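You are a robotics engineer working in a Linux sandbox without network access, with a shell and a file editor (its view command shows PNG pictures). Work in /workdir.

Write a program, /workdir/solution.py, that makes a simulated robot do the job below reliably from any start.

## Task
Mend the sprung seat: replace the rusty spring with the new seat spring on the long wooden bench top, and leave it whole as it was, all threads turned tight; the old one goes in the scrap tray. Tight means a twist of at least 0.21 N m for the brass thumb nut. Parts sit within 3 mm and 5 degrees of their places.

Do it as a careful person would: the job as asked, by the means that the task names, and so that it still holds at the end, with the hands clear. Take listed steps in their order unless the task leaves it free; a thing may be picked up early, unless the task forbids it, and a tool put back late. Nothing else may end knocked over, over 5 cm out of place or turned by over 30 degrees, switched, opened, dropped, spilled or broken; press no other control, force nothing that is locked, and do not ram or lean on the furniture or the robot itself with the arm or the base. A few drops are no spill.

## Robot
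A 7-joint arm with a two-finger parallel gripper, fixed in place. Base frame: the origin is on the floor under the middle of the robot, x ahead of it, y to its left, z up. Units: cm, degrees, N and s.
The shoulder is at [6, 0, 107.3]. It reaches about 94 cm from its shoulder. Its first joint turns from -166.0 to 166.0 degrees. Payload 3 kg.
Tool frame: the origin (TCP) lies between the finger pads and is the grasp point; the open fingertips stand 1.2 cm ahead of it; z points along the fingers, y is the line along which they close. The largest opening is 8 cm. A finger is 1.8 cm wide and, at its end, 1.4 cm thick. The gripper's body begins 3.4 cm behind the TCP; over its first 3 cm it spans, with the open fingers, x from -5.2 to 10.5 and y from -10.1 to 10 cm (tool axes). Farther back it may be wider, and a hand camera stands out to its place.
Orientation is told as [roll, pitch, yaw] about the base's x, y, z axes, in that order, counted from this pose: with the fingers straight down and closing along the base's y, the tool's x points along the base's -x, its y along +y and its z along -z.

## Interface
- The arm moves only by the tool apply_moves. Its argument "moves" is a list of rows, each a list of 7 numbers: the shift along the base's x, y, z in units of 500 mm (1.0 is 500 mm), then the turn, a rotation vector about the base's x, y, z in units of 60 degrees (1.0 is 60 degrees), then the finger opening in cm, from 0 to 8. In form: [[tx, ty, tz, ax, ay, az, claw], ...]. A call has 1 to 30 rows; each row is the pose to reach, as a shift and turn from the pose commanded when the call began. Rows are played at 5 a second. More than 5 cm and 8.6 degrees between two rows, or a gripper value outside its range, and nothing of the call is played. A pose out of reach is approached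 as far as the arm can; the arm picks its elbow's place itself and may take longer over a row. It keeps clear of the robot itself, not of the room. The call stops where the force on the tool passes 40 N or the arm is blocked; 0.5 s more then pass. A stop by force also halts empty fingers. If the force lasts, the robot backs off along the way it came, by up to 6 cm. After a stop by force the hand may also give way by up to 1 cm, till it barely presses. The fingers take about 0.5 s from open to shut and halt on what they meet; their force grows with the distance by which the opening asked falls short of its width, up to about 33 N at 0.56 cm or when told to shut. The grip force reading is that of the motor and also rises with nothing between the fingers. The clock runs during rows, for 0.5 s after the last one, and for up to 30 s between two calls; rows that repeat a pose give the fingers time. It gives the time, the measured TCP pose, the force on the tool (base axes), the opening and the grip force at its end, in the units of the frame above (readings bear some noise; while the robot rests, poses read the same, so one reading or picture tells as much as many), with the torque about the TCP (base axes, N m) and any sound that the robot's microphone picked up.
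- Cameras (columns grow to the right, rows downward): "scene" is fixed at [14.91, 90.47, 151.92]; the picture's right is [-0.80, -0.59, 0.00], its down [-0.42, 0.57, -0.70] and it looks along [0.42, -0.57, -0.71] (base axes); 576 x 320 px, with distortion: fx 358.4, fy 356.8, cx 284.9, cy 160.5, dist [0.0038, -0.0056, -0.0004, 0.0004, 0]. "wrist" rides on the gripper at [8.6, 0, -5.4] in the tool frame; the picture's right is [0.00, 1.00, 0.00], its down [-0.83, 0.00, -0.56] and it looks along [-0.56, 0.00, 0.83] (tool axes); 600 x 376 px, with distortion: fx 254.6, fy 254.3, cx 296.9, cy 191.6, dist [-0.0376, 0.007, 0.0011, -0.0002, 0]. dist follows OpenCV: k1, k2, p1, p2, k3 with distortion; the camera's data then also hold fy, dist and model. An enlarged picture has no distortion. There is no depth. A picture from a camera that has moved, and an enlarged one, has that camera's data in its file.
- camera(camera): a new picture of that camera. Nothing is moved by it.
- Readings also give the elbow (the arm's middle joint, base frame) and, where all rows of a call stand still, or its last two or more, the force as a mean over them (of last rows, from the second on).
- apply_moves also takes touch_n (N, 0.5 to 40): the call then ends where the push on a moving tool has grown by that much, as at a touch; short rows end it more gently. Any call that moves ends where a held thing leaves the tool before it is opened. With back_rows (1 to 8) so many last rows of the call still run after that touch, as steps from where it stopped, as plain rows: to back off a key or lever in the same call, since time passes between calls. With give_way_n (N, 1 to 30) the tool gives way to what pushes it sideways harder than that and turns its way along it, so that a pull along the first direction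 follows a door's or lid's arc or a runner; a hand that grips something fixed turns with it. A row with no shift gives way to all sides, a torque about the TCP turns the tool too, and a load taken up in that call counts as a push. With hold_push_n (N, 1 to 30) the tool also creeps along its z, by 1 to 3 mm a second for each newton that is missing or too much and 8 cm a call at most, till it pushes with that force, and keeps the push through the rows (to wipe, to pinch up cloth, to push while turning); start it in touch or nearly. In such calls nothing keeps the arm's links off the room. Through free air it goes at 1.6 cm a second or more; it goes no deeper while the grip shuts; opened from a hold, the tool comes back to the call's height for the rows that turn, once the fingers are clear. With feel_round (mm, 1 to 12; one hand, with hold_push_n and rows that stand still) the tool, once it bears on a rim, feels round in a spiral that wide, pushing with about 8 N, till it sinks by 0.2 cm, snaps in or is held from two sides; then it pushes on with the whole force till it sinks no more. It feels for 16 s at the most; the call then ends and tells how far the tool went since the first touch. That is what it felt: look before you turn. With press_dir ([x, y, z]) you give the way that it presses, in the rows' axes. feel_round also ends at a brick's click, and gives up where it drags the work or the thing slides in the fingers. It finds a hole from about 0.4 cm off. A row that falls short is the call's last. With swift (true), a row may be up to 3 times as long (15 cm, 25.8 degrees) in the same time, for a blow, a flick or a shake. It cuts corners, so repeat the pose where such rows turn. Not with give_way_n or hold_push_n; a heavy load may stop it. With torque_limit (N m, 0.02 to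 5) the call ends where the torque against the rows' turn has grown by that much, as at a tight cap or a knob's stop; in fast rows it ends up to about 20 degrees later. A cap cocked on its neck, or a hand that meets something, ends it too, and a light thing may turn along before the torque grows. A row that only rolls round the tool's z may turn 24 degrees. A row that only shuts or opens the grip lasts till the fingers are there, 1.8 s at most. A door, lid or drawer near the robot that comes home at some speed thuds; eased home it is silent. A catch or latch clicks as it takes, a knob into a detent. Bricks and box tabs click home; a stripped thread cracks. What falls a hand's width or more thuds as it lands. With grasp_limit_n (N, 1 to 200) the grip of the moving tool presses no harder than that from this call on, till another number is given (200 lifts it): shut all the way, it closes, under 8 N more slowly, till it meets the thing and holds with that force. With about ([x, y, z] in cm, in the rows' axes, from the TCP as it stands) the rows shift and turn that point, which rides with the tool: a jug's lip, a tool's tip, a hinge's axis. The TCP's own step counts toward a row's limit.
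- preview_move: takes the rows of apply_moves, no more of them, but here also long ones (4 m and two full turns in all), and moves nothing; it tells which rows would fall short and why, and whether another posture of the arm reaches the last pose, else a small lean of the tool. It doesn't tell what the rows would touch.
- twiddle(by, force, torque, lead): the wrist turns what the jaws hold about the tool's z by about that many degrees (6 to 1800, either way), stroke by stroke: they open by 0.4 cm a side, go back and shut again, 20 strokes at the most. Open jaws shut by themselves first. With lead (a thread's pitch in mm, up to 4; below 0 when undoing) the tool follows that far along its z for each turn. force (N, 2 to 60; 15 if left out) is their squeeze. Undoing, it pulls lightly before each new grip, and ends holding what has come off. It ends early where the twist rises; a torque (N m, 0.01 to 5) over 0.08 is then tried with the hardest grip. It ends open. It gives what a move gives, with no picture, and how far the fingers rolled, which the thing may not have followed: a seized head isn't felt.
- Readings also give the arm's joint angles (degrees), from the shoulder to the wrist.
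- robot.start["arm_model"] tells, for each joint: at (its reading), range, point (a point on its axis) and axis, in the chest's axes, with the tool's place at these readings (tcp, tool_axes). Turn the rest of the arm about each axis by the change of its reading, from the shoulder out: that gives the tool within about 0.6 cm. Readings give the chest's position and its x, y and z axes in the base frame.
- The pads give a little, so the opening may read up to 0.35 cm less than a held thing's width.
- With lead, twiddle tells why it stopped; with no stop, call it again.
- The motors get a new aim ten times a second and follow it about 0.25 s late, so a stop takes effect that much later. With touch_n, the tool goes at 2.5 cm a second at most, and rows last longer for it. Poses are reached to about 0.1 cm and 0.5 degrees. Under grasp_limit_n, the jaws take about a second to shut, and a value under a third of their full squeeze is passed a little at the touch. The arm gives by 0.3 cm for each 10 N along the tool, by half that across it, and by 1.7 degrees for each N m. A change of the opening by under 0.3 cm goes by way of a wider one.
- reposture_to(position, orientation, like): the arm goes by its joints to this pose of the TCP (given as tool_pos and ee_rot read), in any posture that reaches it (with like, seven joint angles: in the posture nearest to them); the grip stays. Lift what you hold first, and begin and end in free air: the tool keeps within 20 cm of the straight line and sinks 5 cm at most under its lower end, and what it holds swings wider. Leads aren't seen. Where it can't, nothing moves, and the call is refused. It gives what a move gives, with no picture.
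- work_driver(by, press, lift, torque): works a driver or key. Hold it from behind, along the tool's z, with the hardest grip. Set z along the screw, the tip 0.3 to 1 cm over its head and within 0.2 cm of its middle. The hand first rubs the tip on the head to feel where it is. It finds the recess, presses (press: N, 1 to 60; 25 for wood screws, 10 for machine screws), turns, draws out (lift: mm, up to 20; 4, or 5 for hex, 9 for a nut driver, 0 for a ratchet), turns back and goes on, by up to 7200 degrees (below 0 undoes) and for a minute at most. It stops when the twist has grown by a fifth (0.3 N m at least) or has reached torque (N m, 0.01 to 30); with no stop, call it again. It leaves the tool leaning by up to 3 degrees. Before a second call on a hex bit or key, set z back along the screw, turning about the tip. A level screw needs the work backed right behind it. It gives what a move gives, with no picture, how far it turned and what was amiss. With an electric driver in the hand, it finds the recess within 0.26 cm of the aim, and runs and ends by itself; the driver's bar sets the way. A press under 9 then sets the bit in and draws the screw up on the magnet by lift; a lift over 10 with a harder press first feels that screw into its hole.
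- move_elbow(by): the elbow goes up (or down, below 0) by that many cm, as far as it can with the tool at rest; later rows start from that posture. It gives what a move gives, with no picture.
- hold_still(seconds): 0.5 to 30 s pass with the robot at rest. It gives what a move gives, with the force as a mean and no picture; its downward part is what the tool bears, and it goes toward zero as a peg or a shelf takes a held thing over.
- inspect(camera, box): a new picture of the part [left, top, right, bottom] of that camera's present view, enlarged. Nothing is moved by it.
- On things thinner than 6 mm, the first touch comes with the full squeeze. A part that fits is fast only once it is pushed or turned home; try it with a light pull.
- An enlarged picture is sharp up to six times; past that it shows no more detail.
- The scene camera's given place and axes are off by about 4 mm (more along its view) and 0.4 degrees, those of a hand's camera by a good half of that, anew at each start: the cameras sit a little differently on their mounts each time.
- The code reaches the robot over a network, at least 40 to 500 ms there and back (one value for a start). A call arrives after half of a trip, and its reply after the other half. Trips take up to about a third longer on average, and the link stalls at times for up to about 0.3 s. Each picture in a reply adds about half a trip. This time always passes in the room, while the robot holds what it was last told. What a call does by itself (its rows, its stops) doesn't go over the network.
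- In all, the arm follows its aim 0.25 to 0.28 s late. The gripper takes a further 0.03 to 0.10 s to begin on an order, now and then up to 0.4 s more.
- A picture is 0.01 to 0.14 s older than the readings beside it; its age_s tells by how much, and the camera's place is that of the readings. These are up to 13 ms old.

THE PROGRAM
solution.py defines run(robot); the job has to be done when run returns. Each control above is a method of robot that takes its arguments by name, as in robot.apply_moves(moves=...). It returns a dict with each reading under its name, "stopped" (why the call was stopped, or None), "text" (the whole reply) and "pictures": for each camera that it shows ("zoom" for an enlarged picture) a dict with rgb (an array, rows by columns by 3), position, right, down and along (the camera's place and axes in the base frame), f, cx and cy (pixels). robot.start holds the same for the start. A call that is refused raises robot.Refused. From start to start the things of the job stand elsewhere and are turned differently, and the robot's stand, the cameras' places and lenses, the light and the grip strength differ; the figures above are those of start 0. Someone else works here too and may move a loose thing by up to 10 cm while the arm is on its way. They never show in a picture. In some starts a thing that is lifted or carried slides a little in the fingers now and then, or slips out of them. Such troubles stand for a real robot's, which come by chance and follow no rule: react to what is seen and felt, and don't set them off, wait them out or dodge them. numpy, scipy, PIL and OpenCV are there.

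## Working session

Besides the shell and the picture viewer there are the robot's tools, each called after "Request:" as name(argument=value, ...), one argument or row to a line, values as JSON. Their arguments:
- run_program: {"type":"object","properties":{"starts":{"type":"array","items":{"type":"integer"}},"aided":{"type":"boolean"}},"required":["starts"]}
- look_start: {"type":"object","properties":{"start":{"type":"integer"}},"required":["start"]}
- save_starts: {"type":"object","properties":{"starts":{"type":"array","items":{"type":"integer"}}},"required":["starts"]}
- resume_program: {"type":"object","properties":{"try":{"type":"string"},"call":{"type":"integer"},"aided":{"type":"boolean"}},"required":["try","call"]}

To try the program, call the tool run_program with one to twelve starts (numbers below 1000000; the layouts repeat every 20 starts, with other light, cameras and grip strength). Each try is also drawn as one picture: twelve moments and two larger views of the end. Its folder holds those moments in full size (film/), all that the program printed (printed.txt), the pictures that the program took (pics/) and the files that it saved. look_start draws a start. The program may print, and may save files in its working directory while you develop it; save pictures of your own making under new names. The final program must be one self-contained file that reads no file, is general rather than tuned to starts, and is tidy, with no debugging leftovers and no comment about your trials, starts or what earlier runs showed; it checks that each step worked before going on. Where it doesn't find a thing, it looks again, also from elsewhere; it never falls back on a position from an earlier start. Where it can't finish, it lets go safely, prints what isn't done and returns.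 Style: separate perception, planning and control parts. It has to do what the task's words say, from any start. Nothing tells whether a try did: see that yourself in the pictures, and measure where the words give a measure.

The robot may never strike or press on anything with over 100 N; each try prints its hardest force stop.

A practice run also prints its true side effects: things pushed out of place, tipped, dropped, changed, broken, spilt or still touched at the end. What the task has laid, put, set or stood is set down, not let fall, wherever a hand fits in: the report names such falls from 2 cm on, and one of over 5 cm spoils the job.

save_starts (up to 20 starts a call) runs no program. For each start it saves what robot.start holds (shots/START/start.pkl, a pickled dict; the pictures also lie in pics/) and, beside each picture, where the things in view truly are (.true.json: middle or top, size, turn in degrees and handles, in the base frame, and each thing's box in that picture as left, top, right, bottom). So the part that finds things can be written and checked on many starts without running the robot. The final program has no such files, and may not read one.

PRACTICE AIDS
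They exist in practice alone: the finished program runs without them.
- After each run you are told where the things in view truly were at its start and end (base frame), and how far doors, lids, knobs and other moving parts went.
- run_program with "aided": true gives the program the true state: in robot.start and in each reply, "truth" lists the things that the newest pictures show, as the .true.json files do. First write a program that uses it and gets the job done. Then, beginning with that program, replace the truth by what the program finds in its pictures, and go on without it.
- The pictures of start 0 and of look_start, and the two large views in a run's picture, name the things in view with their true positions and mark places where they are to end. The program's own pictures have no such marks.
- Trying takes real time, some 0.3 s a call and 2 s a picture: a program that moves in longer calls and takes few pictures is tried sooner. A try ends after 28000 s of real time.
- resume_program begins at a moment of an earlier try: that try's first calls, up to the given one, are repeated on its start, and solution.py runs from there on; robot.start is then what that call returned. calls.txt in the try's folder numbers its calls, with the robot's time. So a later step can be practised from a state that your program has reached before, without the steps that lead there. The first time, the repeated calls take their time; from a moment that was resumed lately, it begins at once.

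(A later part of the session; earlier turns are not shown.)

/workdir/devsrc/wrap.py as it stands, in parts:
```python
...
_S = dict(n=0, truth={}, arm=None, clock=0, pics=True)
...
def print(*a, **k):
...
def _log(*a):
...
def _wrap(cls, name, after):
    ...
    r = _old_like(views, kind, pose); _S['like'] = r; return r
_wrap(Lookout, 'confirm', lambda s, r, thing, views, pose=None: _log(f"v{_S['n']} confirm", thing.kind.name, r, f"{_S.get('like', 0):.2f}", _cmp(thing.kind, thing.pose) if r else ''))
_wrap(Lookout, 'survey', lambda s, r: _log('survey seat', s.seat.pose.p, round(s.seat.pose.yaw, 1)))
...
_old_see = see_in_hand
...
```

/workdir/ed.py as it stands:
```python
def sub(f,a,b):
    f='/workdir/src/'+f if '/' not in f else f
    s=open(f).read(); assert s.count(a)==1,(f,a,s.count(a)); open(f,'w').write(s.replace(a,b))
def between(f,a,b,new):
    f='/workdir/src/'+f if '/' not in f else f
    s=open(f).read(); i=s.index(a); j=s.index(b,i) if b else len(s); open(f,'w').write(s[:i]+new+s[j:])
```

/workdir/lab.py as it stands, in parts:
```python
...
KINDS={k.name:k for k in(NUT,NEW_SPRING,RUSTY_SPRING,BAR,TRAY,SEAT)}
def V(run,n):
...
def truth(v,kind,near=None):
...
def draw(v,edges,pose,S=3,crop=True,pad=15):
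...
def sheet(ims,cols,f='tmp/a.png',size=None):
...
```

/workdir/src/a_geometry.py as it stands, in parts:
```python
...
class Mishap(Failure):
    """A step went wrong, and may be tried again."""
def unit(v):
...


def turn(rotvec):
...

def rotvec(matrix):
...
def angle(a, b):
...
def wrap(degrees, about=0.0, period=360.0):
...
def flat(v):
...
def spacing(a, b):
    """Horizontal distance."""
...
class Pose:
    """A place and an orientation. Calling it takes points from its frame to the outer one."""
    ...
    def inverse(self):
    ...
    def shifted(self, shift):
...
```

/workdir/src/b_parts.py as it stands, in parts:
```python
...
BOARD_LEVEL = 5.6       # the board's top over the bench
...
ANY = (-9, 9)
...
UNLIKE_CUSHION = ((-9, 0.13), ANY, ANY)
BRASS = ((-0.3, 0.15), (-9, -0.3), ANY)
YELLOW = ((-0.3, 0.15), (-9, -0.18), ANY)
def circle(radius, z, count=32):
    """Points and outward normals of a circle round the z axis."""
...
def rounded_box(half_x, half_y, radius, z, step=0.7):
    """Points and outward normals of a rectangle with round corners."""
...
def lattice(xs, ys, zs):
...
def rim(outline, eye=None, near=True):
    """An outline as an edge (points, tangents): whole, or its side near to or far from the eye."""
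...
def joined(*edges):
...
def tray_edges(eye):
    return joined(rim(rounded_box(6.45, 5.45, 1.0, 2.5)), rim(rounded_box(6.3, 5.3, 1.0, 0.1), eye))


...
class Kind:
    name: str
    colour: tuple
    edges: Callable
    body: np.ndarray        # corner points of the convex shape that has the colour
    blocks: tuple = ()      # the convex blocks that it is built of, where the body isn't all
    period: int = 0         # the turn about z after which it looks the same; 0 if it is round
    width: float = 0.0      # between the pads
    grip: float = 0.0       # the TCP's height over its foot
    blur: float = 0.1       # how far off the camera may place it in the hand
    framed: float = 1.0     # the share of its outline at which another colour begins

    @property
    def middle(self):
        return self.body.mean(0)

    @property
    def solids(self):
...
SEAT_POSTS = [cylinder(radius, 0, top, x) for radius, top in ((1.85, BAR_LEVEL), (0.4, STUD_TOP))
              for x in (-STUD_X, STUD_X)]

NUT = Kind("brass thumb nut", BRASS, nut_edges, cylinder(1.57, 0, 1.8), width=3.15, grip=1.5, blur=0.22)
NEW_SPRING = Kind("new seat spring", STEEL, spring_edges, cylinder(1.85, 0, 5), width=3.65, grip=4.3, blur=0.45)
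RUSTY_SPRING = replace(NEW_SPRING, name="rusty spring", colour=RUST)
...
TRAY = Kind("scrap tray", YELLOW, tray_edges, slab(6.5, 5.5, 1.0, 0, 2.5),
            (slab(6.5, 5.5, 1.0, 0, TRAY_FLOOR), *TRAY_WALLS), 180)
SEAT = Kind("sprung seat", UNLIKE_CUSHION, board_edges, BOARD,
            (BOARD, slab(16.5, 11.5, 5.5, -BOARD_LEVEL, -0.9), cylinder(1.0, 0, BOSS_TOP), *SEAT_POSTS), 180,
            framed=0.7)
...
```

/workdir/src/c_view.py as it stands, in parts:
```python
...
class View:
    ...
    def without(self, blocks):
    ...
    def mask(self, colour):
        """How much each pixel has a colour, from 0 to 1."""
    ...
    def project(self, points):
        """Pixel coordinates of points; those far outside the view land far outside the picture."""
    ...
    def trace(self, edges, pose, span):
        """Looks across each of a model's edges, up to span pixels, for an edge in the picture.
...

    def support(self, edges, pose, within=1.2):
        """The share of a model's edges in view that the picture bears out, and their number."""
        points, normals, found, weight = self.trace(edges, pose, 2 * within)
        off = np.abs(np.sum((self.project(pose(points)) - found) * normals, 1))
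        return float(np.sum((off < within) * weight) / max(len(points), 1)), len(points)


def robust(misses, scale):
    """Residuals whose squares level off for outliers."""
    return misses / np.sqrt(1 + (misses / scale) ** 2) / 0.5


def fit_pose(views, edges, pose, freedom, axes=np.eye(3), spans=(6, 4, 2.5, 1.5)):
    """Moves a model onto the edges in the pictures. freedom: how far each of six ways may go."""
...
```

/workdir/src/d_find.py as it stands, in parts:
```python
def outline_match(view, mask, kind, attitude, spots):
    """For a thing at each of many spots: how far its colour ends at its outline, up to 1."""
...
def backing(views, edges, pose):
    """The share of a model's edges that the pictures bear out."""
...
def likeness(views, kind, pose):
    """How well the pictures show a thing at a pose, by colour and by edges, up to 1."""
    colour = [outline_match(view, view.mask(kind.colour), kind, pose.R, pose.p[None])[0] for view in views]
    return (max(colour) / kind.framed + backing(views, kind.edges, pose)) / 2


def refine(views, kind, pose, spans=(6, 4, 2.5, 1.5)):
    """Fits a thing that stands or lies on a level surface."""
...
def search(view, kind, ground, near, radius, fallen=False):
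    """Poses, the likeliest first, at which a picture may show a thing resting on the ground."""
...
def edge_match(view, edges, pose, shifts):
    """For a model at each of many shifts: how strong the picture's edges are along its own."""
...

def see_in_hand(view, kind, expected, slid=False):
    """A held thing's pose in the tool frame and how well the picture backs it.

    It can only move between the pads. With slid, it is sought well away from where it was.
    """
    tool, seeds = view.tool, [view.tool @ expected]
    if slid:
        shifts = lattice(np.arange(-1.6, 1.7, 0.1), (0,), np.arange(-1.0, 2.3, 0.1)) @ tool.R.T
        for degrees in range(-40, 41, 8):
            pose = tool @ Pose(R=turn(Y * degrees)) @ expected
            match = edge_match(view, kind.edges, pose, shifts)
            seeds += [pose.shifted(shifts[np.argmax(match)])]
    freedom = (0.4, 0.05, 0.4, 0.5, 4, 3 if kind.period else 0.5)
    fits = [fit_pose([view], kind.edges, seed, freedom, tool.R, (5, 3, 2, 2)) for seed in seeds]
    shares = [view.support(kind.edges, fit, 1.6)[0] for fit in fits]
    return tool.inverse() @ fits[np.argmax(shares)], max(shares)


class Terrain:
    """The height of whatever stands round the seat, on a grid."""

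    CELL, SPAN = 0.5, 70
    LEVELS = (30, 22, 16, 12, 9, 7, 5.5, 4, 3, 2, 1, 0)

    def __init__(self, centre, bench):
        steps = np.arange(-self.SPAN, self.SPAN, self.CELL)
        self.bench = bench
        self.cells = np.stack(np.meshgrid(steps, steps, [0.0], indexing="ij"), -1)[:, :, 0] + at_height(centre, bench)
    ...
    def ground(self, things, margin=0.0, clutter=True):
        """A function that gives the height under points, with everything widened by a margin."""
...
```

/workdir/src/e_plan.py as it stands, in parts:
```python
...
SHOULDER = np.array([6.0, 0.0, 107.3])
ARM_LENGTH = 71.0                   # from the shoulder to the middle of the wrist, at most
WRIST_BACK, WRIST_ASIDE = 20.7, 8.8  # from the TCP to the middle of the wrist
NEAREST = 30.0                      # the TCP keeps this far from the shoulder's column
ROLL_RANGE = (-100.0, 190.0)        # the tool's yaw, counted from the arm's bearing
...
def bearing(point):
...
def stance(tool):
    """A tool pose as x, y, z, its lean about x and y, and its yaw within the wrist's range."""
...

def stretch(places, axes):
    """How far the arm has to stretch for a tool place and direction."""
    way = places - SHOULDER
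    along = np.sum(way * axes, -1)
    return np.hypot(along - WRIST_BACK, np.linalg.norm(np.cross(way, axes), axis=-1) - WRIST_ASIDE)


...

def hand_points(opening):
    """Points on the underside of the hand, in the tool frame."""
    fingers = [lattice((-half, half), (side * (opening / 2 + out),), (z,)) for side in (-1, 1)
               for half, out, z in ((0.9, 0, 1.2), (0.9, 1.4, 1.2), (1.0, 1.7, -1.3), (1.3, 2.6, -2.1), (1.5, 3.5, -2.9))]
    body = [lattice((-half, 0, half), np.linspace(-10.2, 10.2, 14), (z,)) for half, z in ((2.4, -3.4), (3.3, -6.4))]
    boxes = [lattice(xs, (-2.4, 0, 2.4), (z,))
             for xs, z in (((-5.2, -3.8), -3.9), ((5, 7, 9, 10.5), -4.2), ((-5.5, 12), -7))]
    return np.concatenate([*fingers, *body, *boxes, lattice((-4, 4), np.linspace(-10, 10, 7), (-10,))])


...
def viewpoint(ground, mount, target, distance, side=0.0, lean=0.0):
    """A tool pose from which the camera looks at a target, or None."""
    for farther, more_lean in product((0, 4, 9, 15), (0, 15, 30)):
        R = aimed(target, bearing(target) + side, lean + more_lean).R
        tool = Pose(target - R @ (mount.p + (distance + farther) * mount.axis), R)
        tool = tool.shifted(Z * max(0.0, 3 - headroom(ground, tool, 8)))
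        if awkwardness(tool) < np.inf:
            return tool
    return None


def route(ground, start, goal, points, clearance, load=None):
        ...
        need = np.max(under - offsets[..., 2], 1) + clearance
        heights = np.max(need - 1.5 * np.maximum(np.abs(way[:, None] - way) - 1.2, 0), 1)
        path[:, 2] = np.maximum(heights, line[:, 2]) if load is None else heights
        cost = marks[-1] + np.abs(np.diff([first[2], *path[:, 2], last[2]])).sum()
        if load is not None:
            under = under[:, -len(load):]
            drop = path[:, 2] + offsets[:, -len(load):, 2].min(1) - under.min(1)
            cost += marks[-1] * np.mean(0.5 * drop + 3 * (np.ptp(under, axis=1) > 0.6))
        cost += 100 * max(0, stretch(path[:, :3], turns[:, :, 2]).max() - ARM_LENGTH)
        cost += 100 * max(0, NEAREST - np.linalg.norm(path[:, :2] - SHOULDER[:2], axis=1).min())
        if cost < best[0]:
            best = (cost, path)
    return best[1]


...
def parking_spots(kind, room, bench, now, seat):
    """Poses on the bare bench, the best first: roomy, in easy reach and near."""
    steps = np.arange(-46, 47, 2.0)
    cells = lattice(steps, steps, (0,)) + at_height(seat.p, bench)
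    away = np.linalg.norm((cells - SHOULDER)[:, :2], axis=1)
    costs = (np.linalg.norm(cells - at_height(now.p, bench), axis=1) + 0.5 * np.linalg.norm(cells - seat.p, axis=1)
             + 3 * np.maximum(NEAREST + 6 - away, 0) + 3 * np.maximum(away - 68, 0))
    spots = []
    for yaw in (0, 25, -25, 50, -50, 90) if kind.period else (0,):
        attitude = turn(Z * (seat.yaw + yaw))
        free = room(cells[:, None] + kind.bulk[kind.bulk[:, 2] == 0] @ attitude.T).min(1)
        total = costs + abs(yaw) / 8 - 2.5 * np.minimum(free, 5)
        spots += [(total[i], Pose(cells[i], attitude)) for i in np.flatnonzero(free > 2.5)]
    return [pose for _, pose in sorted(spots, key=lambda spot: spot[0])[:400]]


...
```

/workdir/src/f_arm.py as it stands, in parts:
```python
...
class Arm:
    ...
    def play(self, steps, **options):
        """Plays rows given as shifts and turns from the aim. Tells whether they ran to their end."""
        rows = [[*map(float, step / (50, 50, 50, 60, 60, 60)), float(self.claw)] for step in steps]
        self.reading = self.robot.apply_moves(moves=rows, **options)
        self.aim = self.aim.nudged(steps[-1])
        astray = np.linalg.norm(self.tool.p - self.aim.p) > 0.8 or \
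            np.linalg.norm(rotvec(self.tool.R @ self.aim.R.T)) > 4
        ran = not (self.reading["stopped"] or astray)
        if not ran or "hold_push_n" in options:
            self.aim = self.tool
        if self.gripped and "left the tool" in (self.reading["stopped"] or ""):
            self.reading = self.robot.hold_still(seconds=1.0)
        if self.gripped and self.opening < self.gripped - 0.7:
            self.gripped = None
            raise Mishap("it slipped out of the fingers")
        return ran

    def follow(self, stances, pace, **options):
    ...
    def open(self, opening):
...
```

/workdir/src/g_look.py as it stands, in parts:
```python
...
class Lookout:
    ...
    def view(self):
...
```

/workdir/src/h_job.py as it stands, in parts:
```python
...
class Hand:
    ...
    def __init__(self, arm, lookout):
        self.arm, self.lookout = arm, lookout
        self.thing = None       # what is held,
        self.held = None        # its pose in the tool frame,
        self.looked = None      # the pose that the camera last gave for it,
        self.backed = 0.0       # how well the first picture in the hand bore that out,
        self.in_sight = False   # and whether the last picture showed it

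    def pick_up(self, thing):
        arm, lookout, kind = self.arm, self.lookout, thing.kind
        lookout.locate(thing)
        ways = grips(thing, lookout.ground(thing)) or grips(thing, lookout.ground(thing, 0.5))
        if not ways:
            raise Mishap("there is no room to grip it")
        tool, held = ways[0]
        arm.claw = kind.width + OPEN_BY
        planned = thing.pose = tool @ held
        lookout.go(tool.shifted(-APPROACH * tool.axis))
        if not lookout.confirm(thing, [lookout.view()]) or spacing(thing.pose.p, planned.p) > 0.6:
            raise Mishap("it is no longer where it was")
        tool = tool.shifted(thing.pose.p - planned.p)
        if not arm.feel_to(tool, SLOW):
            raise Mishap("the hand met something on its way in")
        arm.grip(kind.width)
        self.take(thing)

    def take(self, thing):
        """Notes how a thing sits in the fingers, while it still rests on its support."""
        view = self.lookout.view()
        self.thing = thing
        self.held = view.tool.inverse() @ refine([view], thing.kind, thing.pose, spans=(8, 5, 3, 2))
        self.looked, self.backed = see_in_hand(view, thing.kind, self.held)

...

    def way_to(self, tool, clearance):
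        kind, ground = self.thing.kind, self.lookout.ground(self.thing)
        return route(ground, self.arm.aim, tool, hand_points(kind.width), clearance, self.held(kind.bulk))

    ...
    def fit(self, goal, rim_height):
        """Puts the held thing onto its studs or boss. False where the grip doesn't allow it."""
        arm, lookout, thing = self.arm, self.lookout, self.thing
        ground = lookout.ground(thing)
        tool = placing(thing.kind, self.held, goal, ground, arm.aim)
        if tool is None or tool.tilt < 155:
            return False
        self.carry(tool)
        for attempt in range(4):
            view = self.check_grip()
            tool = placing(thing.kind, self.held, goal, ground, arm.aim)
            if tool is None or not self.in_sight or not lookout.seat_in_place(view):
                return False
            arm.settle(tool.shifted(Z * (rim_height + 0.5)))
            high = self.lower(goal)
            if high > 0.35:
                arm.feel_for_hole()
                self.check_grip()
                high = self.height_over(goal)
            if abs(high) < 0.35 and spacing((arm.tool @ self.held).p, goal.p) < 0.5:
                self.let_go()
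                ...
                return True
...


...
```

```bash
cd /workdir; python - <<'E'
from ed import *
between('c_view.py',"    def support(self","def robust(",'''    def support(self, edges, pose, within=1.2):
        """The share of a model's edges in view that the picture bears out, and their number.

        Edges count by how well they fix the model in the direction in which it is worst fixed.
        """
        points, normals, found, weight = self.trace(edges, pose, 2 * within)
        hits = weight * (np.abs(np.sum((self.project(pose(points)) - found) * normals, 1)) < within)
        say = (normals @ circle(1, 0, 24)[1][:12, :2].T) ** 2
        return float(np.min((hits @ say + 5 * hits.sum() / max(len(hits), 1)) / (say.sum(0) + 5))), len(points)


''')
sub('e_plan.py',"NEAREST = 30.0                      # the TCP keeps this far from the shoulder's column","NEAREST = 24.0                      # the TCP keeps this far from the shoulder's column")
sub('e_plan.py',"ARM_LENGTH = 71.0                   # from the shoulder to the middle of the wrist, at most","ARM_FOLDED, ARM_LENGTH = 20.5, 71.0  # from the shoulder to the middle of the wrist")
between('e_plan.py',"def stretch(","def hand_points(",'''def slack(places, axes):
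    """How far within the arm's reach tool places and directions lie; below 0 outside it."""
    way = places - SHOULDER
    stretch = np.hypot(np.sum(way * axes, -1) - WRIST_BACK, np.linalg.norm(np.cross(way, axes), axis=-1) - WRIST_ASIDE)
    return np.min([ARM_LENGTH - stretch, stretch - ARM_FOLDED, np.linalg.norm(way[..., :2], axis=-1) - NEAREST], 0)


def awkwardness(tool):
    """A cost for holding the tool at a pose; infinite where the arm can't."""
    values, spare = stance(tool), slack(tool.p, tool.axis)
    if spare < 0 or not ROLL_RANGE[0] <= values[5] - bearing(tool.p) <= ROLL_RANGE[1]:
        return np.inf
    lean = np.linalg.norm(values[3:5])
    outward = unit(flat(tool.axis)) @ unit(flat(tool.p - SHOULDER))
    return abs(values[5]) / 45 + lean / 3 * (1.5 - outward / 2) + 2 * max(0.0, 1.5 - spare)


''')
sub('e_plan.py',"""        cost += 100 * max(0, stretch(path[:, :3], turns[:, :, 2]).max() - ARM_LENGTH)
        cost += 100 * max(0, NEAREST - np.linalg.norm(path[:, :2] - SHOULDER[:2], axis=1).min())
""","""        cost += 100 * max(0, -slack(path[:, :3], turns[:, :, 2]).min())
""")
sub('e_plan.py',"product((0, 4, 9, 15), (0, 15, 30)):","product((0, 4, 9, 15), (0, 15, -15, 30, -30, -45)):")
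sub('e_plan.py',"3 * np.maximum(NEAREST + 6 - away, 0)","3 * np.maximum(38 - away, 0)")
between('d_find.py',"def see_in_hand(","class Terrain",'''def see_in_hand(view, kind, expected, slid=False):
    """A held thing's pose in the tool frame and how well the picture backs it.

    It can only move between the pads. With slid, it is also sought well away from where it was,
    where a slide straight down is the likeliest.
    """
    tool = view.tool
    before = tool @ expected

    def oddness(shifts, degrees):
        return 0.1 * np.linalg.norm(shifts * (1, 1, 0), axis=-1) + 0.1 * np.maximum(shifts[..., 2], 0) + degrees / 120
    seeds = [before]
    if slid:
        shifts = lattice(np.arange(-1.6, 1.7, 0.1), (0,), np.arange(-1.0, 2.3, 0.1)) @ tool.R.T
        for degrees in (0, 4, -4, 9, -9, 16, -16, 24, -24, 32, -32, 40, -40):
            pose = tool @ Pose(R=turn(Y * degrees)) @ expected
            match = edge_match(view, kind.edges, pose, shifts) - oddness(shifts, 0) / 2
            seeds += [pose.shifted(shifts[np.argmax(match)])]
    freedom = (0.4, 0.05, 0.4, 0.5, 3, 3 if kind.period else 0.5)
    fits = [fit_pose([view], kind.edges, seed, freedom, tool.R, (5, 3, 2, 2)) for seed in seeds]
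    shares = np.array([view.support(kind.edges, fit, 1.6)[0] for fit in fits])
    odd = [oddness(fit(Z * kind.grip) - before(Z * kind.grip), angle(fit.axis, before.axis)) for fit in fits]
    best = np.argmax(shares - odd)
    return tool.inverse() @ fits[best], float(shares[best])


''')
E
cat >> lab.py <<'E'
import re,os
def entries(pattern,words):
    for f in sorted(glob.glob(f'/workdir/runs/{pattern}/log.txt')):
        run=f.split('/')[-2]; last=None
        for l in open(f):
            m=re.match(r'\s*[\d.]+ v(\d+) (take|grip|confirm) (.*)',l)
            if not m: continue
            k=[k for k in KINDS.values() if m[3].startswith(k.name)]
            if m[2]=='take': last=k[0]
            if m[2] in words: yield run,int(m[1]),m[2],k[0] if k else last,l
def zoff(v): return v.things[0].pose.p[2]-79.6
E
cat > t21.py <<'E'
# likeness of resting things at truth, and at shifted poses
from lab import *
from collections import defaultdict
R=defaultdict(list)
for i,(run,n,w,k,l) in enumerate(entries('01[79]_*',('confirm',))):
    if ' True ' not in l or n<12 or i%3: continue
    v=V(run,n); m=np.array([float(x) for x in re.search(r'at\[(.*?)\]',l)[1].split()]); T=truth(v,k,m)
    if T is None: continue
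    T=T.shifted(Z*zoff(v)); p=refine([v],k,T)
    col=outline_match(v,v.mask(k.colour),k,p.R,p.p[None])[0]; b=backing([v],k.edges,p)
    wrong=max(likeness([v],k,q) if spacing(q.p,T.p)>.6 else 0 for q in [refine([v],k,T@Pose(d)) for d in ((1.2,0,0),(-2.8,0,0),(0,1.2,0))])
    R[k.name].append((likeness([v],k,p),col,b,wrong,spacing(p.p,T.p)))
for k,a in R.items():
    a=np.array(a); print(k,len(a)); print(np.percentile(a,(0,10,50,90,100),axis=0).T)
E
time python t21.py
```

```text
brass thumb nut 44
[[0.53 0.62 0.68 0.74 0.81]
 [0.58 0.6  0.62 0.76 0.86]
 [0.46 0.62 0.71 0.82 0.89]
 [0.15 0.25 0.31 0.36 0.45]
 [0.   0.01 0.05 0.09 0.16]]
mounting bar 46
[[0.61 0.68 0.83 0.89 0.9 ]
 [0.38 0.54 0.78 0.86 0.99]
 [0.74 0.77 0.87 0.94 0.95]
 [0.41 0.46 0.5  0.53 0.6 ]
 [0.01 0.02 0.06 0.08 0.11]]
rusty spring 34
[[0.68 0.75 0.8  0.9  0.92]
 [0.5  0.58 0.71 0.93 0.96]
 [0.74 0.82 0.9  0.93 0.97]
 [0.08 0.1  0.21 0.32 0.38]
 [0.   0.01 0.04 0.08 0.1 ]]
new seat spring 23
[[0.7  0.72 0.78 0.82 0.87]
 [0.76 0.8  0.89 0.97 0.99]
 [0.54 0.58 0.65 0.75 0.81]
 [0.08 0.15 0.25 0.35 0.39]
 [0.02 0.04 0.07 0.12 0.15]]
scrap tray 18
[[0.5  0.54 0.64 0.74 0.77]
 [0.53 0.58 0.66 0.81 0.87]
 [0.46 0.49 0.57 0.77 0.85]
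 [0.27 0.29 0.37 0.51 0.54]
 [0.02 0.04 0.14 0.2  0.27]]
real	0m35.490s
user	0m33.370s
sys	0m2.172s
```

```bash
cd /workdir; cat > t22.py <<'E'
from lab import *
ims=[]
E=[e for e in entries('01[79]_*',('confirm',)) if e[3] is TRAY and ' True ' in e[4] and e[1]>11]
for run,n,w,k,l in E[::7][:8]:
    v=V(run,n); T=truth(v,k).shifted(Z*zoff(v)); p=refine([v],k,T); ims.append(draw(v,k.edges,p,3)); print(run,n,p.p-T.p,backing([v],k.edges,p))
sheet(ims,4,size=(480,420))
E
python t22.py
```

```text
017_start0 33 [0.06 0.03 0.  ] 0.4929786184605216
017_start10 41 [0.2  0.08 0.  ] 0.43424129833854735
017_start18 41 [ 0.15 -0.02  0.  ] 0.7516065427059209
017_start7 51 [0.16 0.06 0.  ] 0.5778141542695184
019_start17 97 [0.03 0.04 0.  ] 0.6763529376482745
019_start26 97 [0.18 0.03 0.  ] 0.4844205433704805
019_start33 42 [-0.    0.14  0.  ] 0.647690620747645
019_start36 36 [0.15 0.03 0.  ] 0.45901387099290314
```

View /workdir/tmp/a.png

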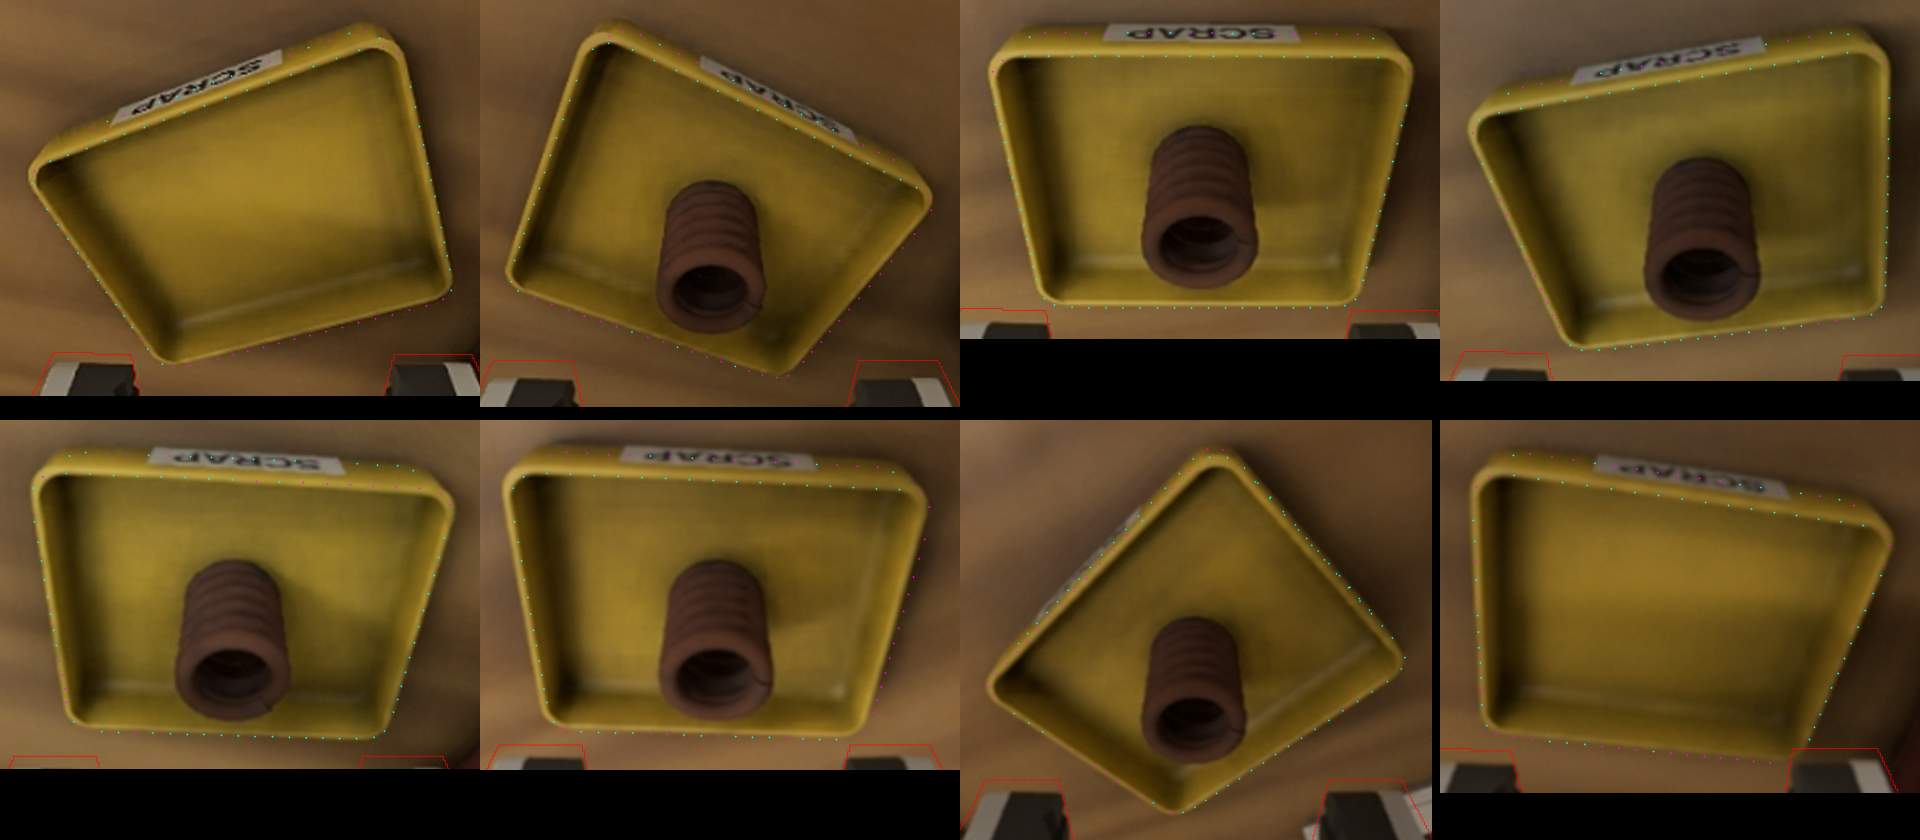

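```bash
cd /workdir; cat > t23.py <<'E'
from lab import *
E=[e for e in entries('01[79]_*',('confirm',)) if e[3] is TRAY and ' True ' in e[4] and e[1]>11]
D=[]
for run,n,w,k,l in E[::3]:
    v=V(run,n); D.append((v,truth(v,k).shifted(Z*zoff(v))))
for name,near,z,ds in (('outer far',False,2.5,np.arange(-.2,.3,.05)),('inner near',True,2.5,np.arange(-.6,-.05,.05)),('foot',True,0.0,np.arange(-.4,.4,.05))):
    print(name,[(round(float(d),2),round(float(np.mean([backing([v],lambda eye:rim(rounded_box(6.45+d,5.45+d,1.0+d,z),eye,near),T) for v,T in D])),2)) for d in ds])
E
python t23.py
```

```text
outer far [(-0.2, 0.47), (-0.15, 0.41), (-0.1, 0.34), (-0.05, 0.52), (-0.0, 0.78), (0.05, 0.84), (0.1, 0.68), (0.15, 0.3), (0.2, 0.05), (0.25, 0.02)]
inner near [(-0.6, 0.09), (-0.55, 0.09), (-0.5, 0.07), (-0.45, 0.09), (-0.4, 0.07), (-0.35, 0.06), (-0.3, 0.11), (-0.25, 0.38), (-0.2, 0.79), (-0.15, 0.84), (-0.1, 0.57)]
foot [(-0.4, 0.43), (-0.35, 0.41), (-0.3, 0.36), (-0.25, 0.39), (-0.2, 0.35), (-0.15, 0.39), (-0.1, 0.46), (-0.05, 0.57), (-0.0, 0.52), (0.05, 0.4), (0.1, 0.23), (0.15, 0.17), (0.2, 0.15), (0.25, 0.13), (0.3, 0.09), (0.35, 0.07)]
```

```bash
cd /workdir; python - <<'E'
from ed import *
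sub('b_parts.py',"    return joined(rim(rounded_box(6.45, 5.45, 1.0, 2.5)), rim(rounded_box(6.3, 5.3, 1.0, 0.1), eye))",
"    return joined(rim(rounded_box(6.48, 5.48, 1.0, 2.5), eye, near=False), rim(rounded_box(6.28, 5.28, 0.8, 2.5), eye),\n                  rim(rounded_box(6.42, 5.42, 1.0, 0.0, 1.4), eye))")
sub('b_parts.py',"BRASS = ((-0.3, 0.15), (-9, -0.3), ANY)","BRASS = ((-0.3, 0.5), (-9, -0.3), ANY)")
sub('d_find.py',"    return (max(colour) / kind.framed + backing(views, kind.edges, pose)) / 2","    return float(np.sqrt(max(0, *colour) / kind.framed * backing(views, kind.edges, pose)))")
E
time python t21.py
cat > t24.py <<'E'
# in-hand tracking, as is and with made-up slides
from lab import *
from collections import defaultdict
R=defaultdict(list); rng=np.random.default_rng(0); skip=False
for i,(run,n,w,k,l) in enumerate(entries(sys.argv[1],('take','grip'))):
    v=V(run,n); T=truth(v,k)
    if T is None: continue
    T=T.shifted(Z*zoff(v))
    if w=='take':
        held=v.tool.inverse()@refine([v],k,T,spans=(8,5,3,2)); looked,b0=see_in_hand(v,k,held); R[k.name+' take'].append((b0,0,0)); continue
    if i%2: continue
    for name,off in (('asis',Pose()),('down',Pose((0,0,-rng.uniform(.3,1.2)))),('tilt',Pose((rng.uniform(-.3,.3),0,-rng.uniform(0,.5)),turn(Y*rng.uniform(-20,20))))):
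        s,b=see_in_hand(v,k,off@looked); slid=b<.8*b0
        if slid: s,b=see_in_hand(v,k,off@looked,True)
        P=v.tool@s@looked.inverse()@held; e=np.linalg.norm(P(k.middle)-T(k.middle))
        R[k.name+' '+name].append((b,e,P.tilt))
        if (e>.4 or P.tilt>6) and name!='tilt': print(run,n,k.name,name,off.p,slid,f'{b:.2f}/{b0:.2f}',P(k.middle)-T(k.middle),round(P.tilt))
for k,a in sorted(R.items()):
    a=np.array(a); print(k,len(a),'back',np.percentile(a[:,0],(0,10,50)),'err',np.percentile(a[:,1],(50,90,100)),'tilt',np.percentile(a[:,2],(50,90,100)))
E
time python t24.py '019_*'
```

```text
brass thumb nut 44
[[0.67 0.78 0.84 0.9  0.94]
 [0.97 1.   1.   1.   1.  ]
 [0.46 0.62 0.71 0.82 0.89]
 [0.11 0.16 0.19 0.22 0.35]
 [0.   0.01 0.05 0.09 0.16]]
mounting bar 46
[[0.56 0.66 0.82 0.89 0.9 ]
 [0.38 0.54 0.78 0.86 0.99]
 [0.74 0.77 0.87 0.94 0.95]
 [0.31 0.35 0.38 0.43 0.51]
 [0.01 0.02 0.06 0.08 0.11]]
rusty spring 34
[[0.67 0.73 0.8  0.9  0.92]
 [0.5  0.58 0.71 0.93 0.96]
 [0.74 0.82 0.9  0.93 0.97]
 [0.06 0.09 0.2  0.31 0.38]
 [0.   0.01 0.04 0.08 0.1 ]]
new seat spring 23
[[0.68 0.7  0.77 0.81 0.87]
 [0.76 0.8  0.89 0.97 0.99]
 [0.54 0.58 0.65 0.75 0.81]
 [0.04 0.14 0.25 0.35 0.38]
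 [0.02 0.04 0.07 0.12 0.15]]
scrap tray 18
[[0.62 0.69 0.76 0.83 0.88]
 [0.53 0.56 0.63 0.75 0.86]
 [0.7  0.83 0.9  0.94 0.94]
 [0.24 0.26 0.32 0.36 0.4 ]
 [0.02 0.02 0.04 0.1  0.15]]
019_start29 50 new seat spring down [ 0.    0.   -0.58] False 0.54/0.65 [0.03 0.05 0.54] 0
019_start35 30 mounting bar asis [0. 0. 0.] True 0.20/0.73 [0.13 0.91 7.67] 0
019_start35 30 mounting bar down [ 0.    0.   -1.11] True 0.24/0.73 [0.03 0.84 9.39] 1
brass thumb nut asis 61 back [0.64 0.75 0.83] err [0.14 0.3  0.39] tilt [0.51 1.38 1.75]
brass thumb nut down 61 back [0.64 0.75 0.83] err [0.13 0.3  0.4 ] tilt [0.51 1.37 1.68]
brass thumb nut take 42 back [0.78 0.82 0.87] err [0. 0. 0.] tilt [0. 0. 0.]
brass thumb nut tilt 61 back [0.64 0.75 0.83] err [0.14 0.35 1.51] tilt [ 0.57  5.93 25.34]
mounting bar asis 32 back [0.2  0.75 0.84] err [0.06 0.09 7.72] tilt [0.15 0.31 0.32]
mounting bar down 32 back [0.24 0.75 0.84] err [0.06 0.09 9.43] tilt [0.15 0.31 1.44]
mounting bar take 22 back [0.67 0.71 0.78] err [0. 0. 0.] tilt [0. 0. 0.]
mounting bar tilt 32 back [0.18 0.75 0.84] err [0.06 0.09 8.76] tilt [0.15 0.32 9.01]
new seat spring asis 19 back [0.51 0.58 0.66] err [0.1  0.15 0.24] tilt [0.56 0.98 1.33]
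new seat spring down 19 back [0.51 0.56 0.66] err [0.1  0.19 0.54] tilt [0.5  0.98 1.33]
new seat spring take 13 back [0.47 0.55 0.65] err [0. 0. 0.] tilt [0. 0. 0.]
new seat spring tilt 19 back [0.39 0.51 0.63] err [0.12 0.48 0.6 ] tilt [ 1.35  8.3  12.2 ]
rusty spring asis 18 back [0.68 0.82 0.87] err [0.07 0.11 0.12] tilt [0.31 0.65 0.94]
rusty spring down 18 back [0.64 0.84 0.87] err [0.06 0.1  0.12] tilt [0.36 0.57 0.93]
rusty spring take 12 back [0.77 0.78 0.84] err [0. 0. 0.] tilt [0. 0. 0.]
rusty spring tilt 18 back [0.64 0.8  0.87] err [0.07 0.11 0.23] tilt [ 0.37  0.84 10.06]
real	0m33.775s
user	0m32.172s
sys	0m1.775s

real	2m57.355s
user	2m56.460s
sys	0m7.298s
```

```bash
cd /workdir; python - <<'E'
from ed import *
between('d_find.py',"def see_in_hand(","class Terrain",'''def see_in_hand(view, kind, expected, tilts=()):
    """A held thing's pose in the tool frame and how well the picture backs it.

    It can only move between the pads. At each of the tilts it is also sought well away from
    where it was; a slide straight down counts as the likeliest.
    """
    tool, before = view.tool, view.tool @ expected

    def oddness(shifts, degrees):
        return 0.1 * np.linalg.norm(shifts * (1, 1, 0), axis=-1) + 0.1 * np.maximum(shifts[..., 2], 0) + degrees / 120
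    shifts = lattice(np.arange(-1.6, 1.7, 0.1), (0,), np.arange(-1.0, 2.3, 0.1)) @ tool.R.T
    seeds = [before]
    for degrees in tilts:
        pose = tool @ Pose(R=turn(Y * degrees)) @ expected
        match = edge_match(view, kind.edges, pose, shifts) - oddness(shifts, 0) / 2
        seeds += [pose.shifted(shifts[np.argmax(match)])]
    freedom = (0.4, 0.05, 0.4, 0.5, 3, 3 if kind.period else 0.5)
    fits = [fit_pose([view], kind.edges, seed, freedom, tool.R, (5, 3, 2, 2)) for seed in seeds]
    shares = np.array([view.support(kind.edges, fit, 1.6)[0] for fit in fits])
    odd = [oddness(fit(Z * kind.grip) - before(Z * kind.grip), angle(fit.axis, before.axis)) for fit in fits]
    best = np.argmax(shares - odd)
    return tool.inverse() @ fits[best], float(shares[best])


def slide(view, kind, first, last):
    """The move between two sightings in the hand: straight down, if that explains them."""
    middle, up = first(kind.middle), Z @ view.tool.R
    sight = unit(middle - view.tool.inverse()(view.camera.p))
    across = up - sight * (up @ sight)
    drop = Pose(up * (across @ (last(kind.middle) - middle)) / (across @ across + 0.02))
    if np.linalg.norm(last(kind.body) - drop(first(kind.body)), axis=1).max() < kind.blur:
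        return drop
    return last @ first.inverse()


''')
sub('b_parts.py',"blur: float = 0.1 ","blur: float = 0.2 ")
sub('b_parts.py',"blur=0.22","blur=0.5")
sub('b_parts.py',"blur=0.45","blur=0.5")
between('h_job.py',"        self.thing = None       # what is held,","    def pick_up(",'''        self.thing = None       # what is held,
        self.held = None        # its pose in the tool frame,
        self.first = None       # the same when it was gripped, and what the camera made of it then,
        self.seen = None        # and what the camera makes of it now, if it finds it

''')
between('h_job.py',"        self.looked, self.backed = see_in_hand(view, thing.kind, self.held)","    def way_to(",'''        self.seen, backed = see_in_hand(view, thing.kind, self.held)
        self.first = (self.held, self.seen, backed)

    def check_grip(self):
        """Notes any slide of the thing in the fingers. Gives the view."""
        view, kind = self.lookout.view(), self.thing.kind
        held, first, clearly = self.first
        seen, backed = see_in_hand(view, kind, self.seen or first, tilts=(0,))
        if backed < 0.8 * clearly:
            self.arm.rest()
            seen, backed = see_in_hand(view, kind, self.seen or first, tilts=np.arange(-42, 43, 6))
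        self.seen = seen if backed > 0.35 else None
        if self.seen:
            self.held = slide(view, kind, first, seen) @ held
        return view

''')
sub('h_job.py',"not self.in_sight","not self.seen")
sub('f_arm.py',"""        if self.gripped and "left the tool" in (self.reading["stopped"] or ""):
            self.reading = self.robot.hold_still(seconds=1.0)
        if self.gripped and self.opening < self.gripped - 0.7:
            self.gripped = None
            raise Mishap("it slipped out of the fingers")
        return ran
""","""        if "left the tool" in (self.reading["stopped"] or ""):
            self.rest()
        self.check_hold()
        return ran

    def rest(self):
        self.reading = self.robot.hold_still(seconds=1.0)
        self.check_hold()

    def check_hold(self):
        if self.gripped and self.opening < self.gripped - 0.7:
            self.gripped = None
            raise Mishap("it slipped out of the fingers")
""")
sub('/workdir/devsrc/wrap.py',"""def see_in_hand(view, kind, expected, slid=False):
    r = _old_see(view, kind, expected, slid); _S['see'] = (r[0].p - expected.p, rotvec(r[0].R @ expected.R.T), round(r[1], 2), slid); return r""",
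"""def see_in_hand(view, kind, expected, tilts=()):
    r = _old_see(view, kind, expected, tilts); _S['see'] = (r[0].p - expected.p, rotvec(r[0].R @ expected.R.T)[1].round(), round(r[1], 2), len(tilts) > 1); return r""")
sub('/workdir/devsrc/wrap.py',"_wrap(Lookout, 'confirm', lambda s, r, thing, views, pose=None: _log(f\"v{_S['n']} confirm\", thing.kind.name, r, f\"{_S.get('like', 0):.2f}\",","_wrap(Lookout, 'confirm', lambda s, r, thing, views, pose=None: _log(f\"v{_S['n']} confirm\", thing.kind.name, r, f\"{_S.get('like', 0):.2f}\" if views else 'NOVIEW',")
E
python - <<'E'
s=open('/workdir/t24.py').read()
s=s.replace("s,b=see_in_hand(v,k,off@looked); slid","s,b=see_in_hand(v,k,off@looked,(0,)); slid").replace("off@looked,True)","off@looked,np.arange(-42,43,6))").replace("P=v.tool@s@looked.inverse()@held","P=v.tool@slide(v,k,looked,s)@held")
open('/workdir/t24.py','w').write(s)
E
time python t24.py '019_*'
```

```text
019_start35 30 mounting bar asis [0. 0. 0.] True 0.20/0.73 [0.16 0.85 7.68] 0
019_start35 30 mounting bar down [ 0.    0.   -1.11] True 0.24/0.73 [0.03 0.84 9.39] 1
brass thumb nut asis 61 back [0.64 0.75 0.83] err [0.09 0.13 0.2 ] tilt [0.   0.14 1.5 ]
brass thumb nut down 61 back [0.64 0.75 0.83] err [0.09 0.13 0.2 ] tilt [0.   0.14 1.5 ]
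brass thumb nut take 42 back [0.78 0.82 0.87] err [0. 0. 0.] tilt [0. 0. 0.]
brass thumb nut tilt 61 back [0.64 0.72 0.82] err [0.09 0.2  1.51] tilt [ 0.    1.5  25.34]
mounting bar asis 32 back [0.2  0.75 0.84] err [0.06 0.09 7.72] tilt [0.1  0.27 0.3 ]
mounting bar down 32 back [0.24 0.75 0.84] err [0.06 0.09 9.43] tilt [0.1  0.27 1.44]
mounting bar take 22 back [0.67 0.71 0.78] err [0. 0. 0.] tilt [0. 0. 0.]
mounting bar tilt 32 back [0.18 0.74 0.84] err [0.06 0.1  8.76] tilt [0.1  0.27 9.01]
new seat spring asis 19 back [0.51 0.58 0.66] err [0.07 0.13 0.18] tilt [0.14 0.3  0.48]
new seat spring down 19 back [0.51 0.58 0.67] err [0.07 0.13 0.18] tilt [0.14 0.3  0.48]
new seat spring take 13 back [0.47 0.55 0.65] err [0. 0. 0.] tilt [0. 0. 0.]
new seat spring tilt 19 back [0.39 0.49 0.63] err [0.13 0.71 0.97] tilt [ 0.2  11.81 13.78]
rusty spring asis 18 back [0.62 0.82 0.87] err [0.05 0.08 0.09] tilt [0.1  0.3  0.32]
rusty spring down 18 back [0.58 0.83 0.87] err [0.05 0.08 0.09] tilt [0.1  0.3  0.32]
rusty spring take 12 back [0.77 0.78 0.84] err [0. 0. 0.] tilt [0. 0. 0.]
rusty spring tilt 18 back [0.64 0.8  0.87] err [0.06 0.09 0.23] tilt [ 0.1   0.3  10.06]
real	1m23.710s
user	1m23.454s
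sys	0m3.354s
```

```bash
cd /workdir; cat > t25.py <<'E'
# search for resting things from an offset, fallen allowed
from lab import *
from collections import defaultdict
R=defaultdict(list); cache={}
for i,(run,n,w,k,l) in enumerate(entries('019_*',('confirm',))):
    if ' True ' not in l or n<12 or i%4: continue
    v=V(run,n); m=np.array([float(x) for x in re.search(r'at\[(.*?)\]',l)[1].split()]); T=truth(v,k,m)
    if T is None: continue
    T=T.shifted(Z*zoff(v)); seat=v.things[0]; me=min([t for t in v.things if t.kind is k],key=lambda t:spacing(t.pose.p,T.p)); others=[t for t in v.things if t is not me]
    Te=Terrain(seat.pose.p,seat.pose.p[2]-BOARD_LEVEL); g=Te.ground([] if k is SEAT else others,clutter=False)
    vv=v.without([o.pose(o.kind.body) for o in others if o.kind is k]+[seat.pose(p) for p in SEAT_POSTS if k is NEW_SPRING])
    t=time.time(); c=sorted([(likeness([vv],k,p),spacing(p(k.middle),T(k.middle)),p.tilt,p.p[2]-T.p[2]) for p in search(vv,k,g,T.p+[4,-5,0],22,k is not TRAY)],reverse=True); t=time.time()-t
    ok=bool(c) and c[0][1]<.4 and c[0][2]<5 and abs(c[0][3])<.3
    R[k.name].append((ok,t,max([a[0] for a in c if a[1]>.6 or a[2]>5],default=0)))
    if not ok: print(run,n,k.name,T.p,np.array(c[:2]).tolist() and np.round(c[:2],2).tolist())
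for k,a in R.items():
    a=np.array(a); print(k,len(a),a[:,0].mean(),'time',a[:,1].max(),'best wrong',np.percentile(a[:,2],(50,90,100)))
E
time python t25.py
```

```text
019_start10 51 new seat spring [57.4  44.5  79.72] [[0.49, 0.11, 0.0, 1.2], [0.39, 1.42, 90.0, 1.81]]
019_start17 42 scrap tray [51.   11.1  73.97] [[0.26, 1.94, 0.0, 0.0], [0.24, 1.31, 0.0, 0.0]]
019_start17 60 new seat spring [64.4  39.1  79.57] [[0.45, 0.15, 0.0, 1.2], [0.37, 0.7, 90.0, 3.01]]
019_start23 51 new seat spring [59.6  15.5  79.64] [[0.44, 0.36, 0.0, 1.2], [0.43, 0.57, 90.0, 3.01]]Traceback (most recent call last):
  File "/workdir/t25.py", line 9, in <module>
    T=T.shifted(Z*zoff(v)); seat=v.things[0]; me=min([t for t in v.things if t.kind is k],key=lambda t:spacing(t.pose.p,T.p)); others=[t for t in v.things if t is not me]
                                                 ~~~^^^^^^^^^^^^^^^^^^^^^^^^^^^^^^^^^^^^^^^^^^^^^^^^^^^^^^^^^^^^^^^^^^^^^^^^^
ValueError: min() iterable argument is empty

real	0m15.474s
user	0m15.535s
sys	0m0.743s
```

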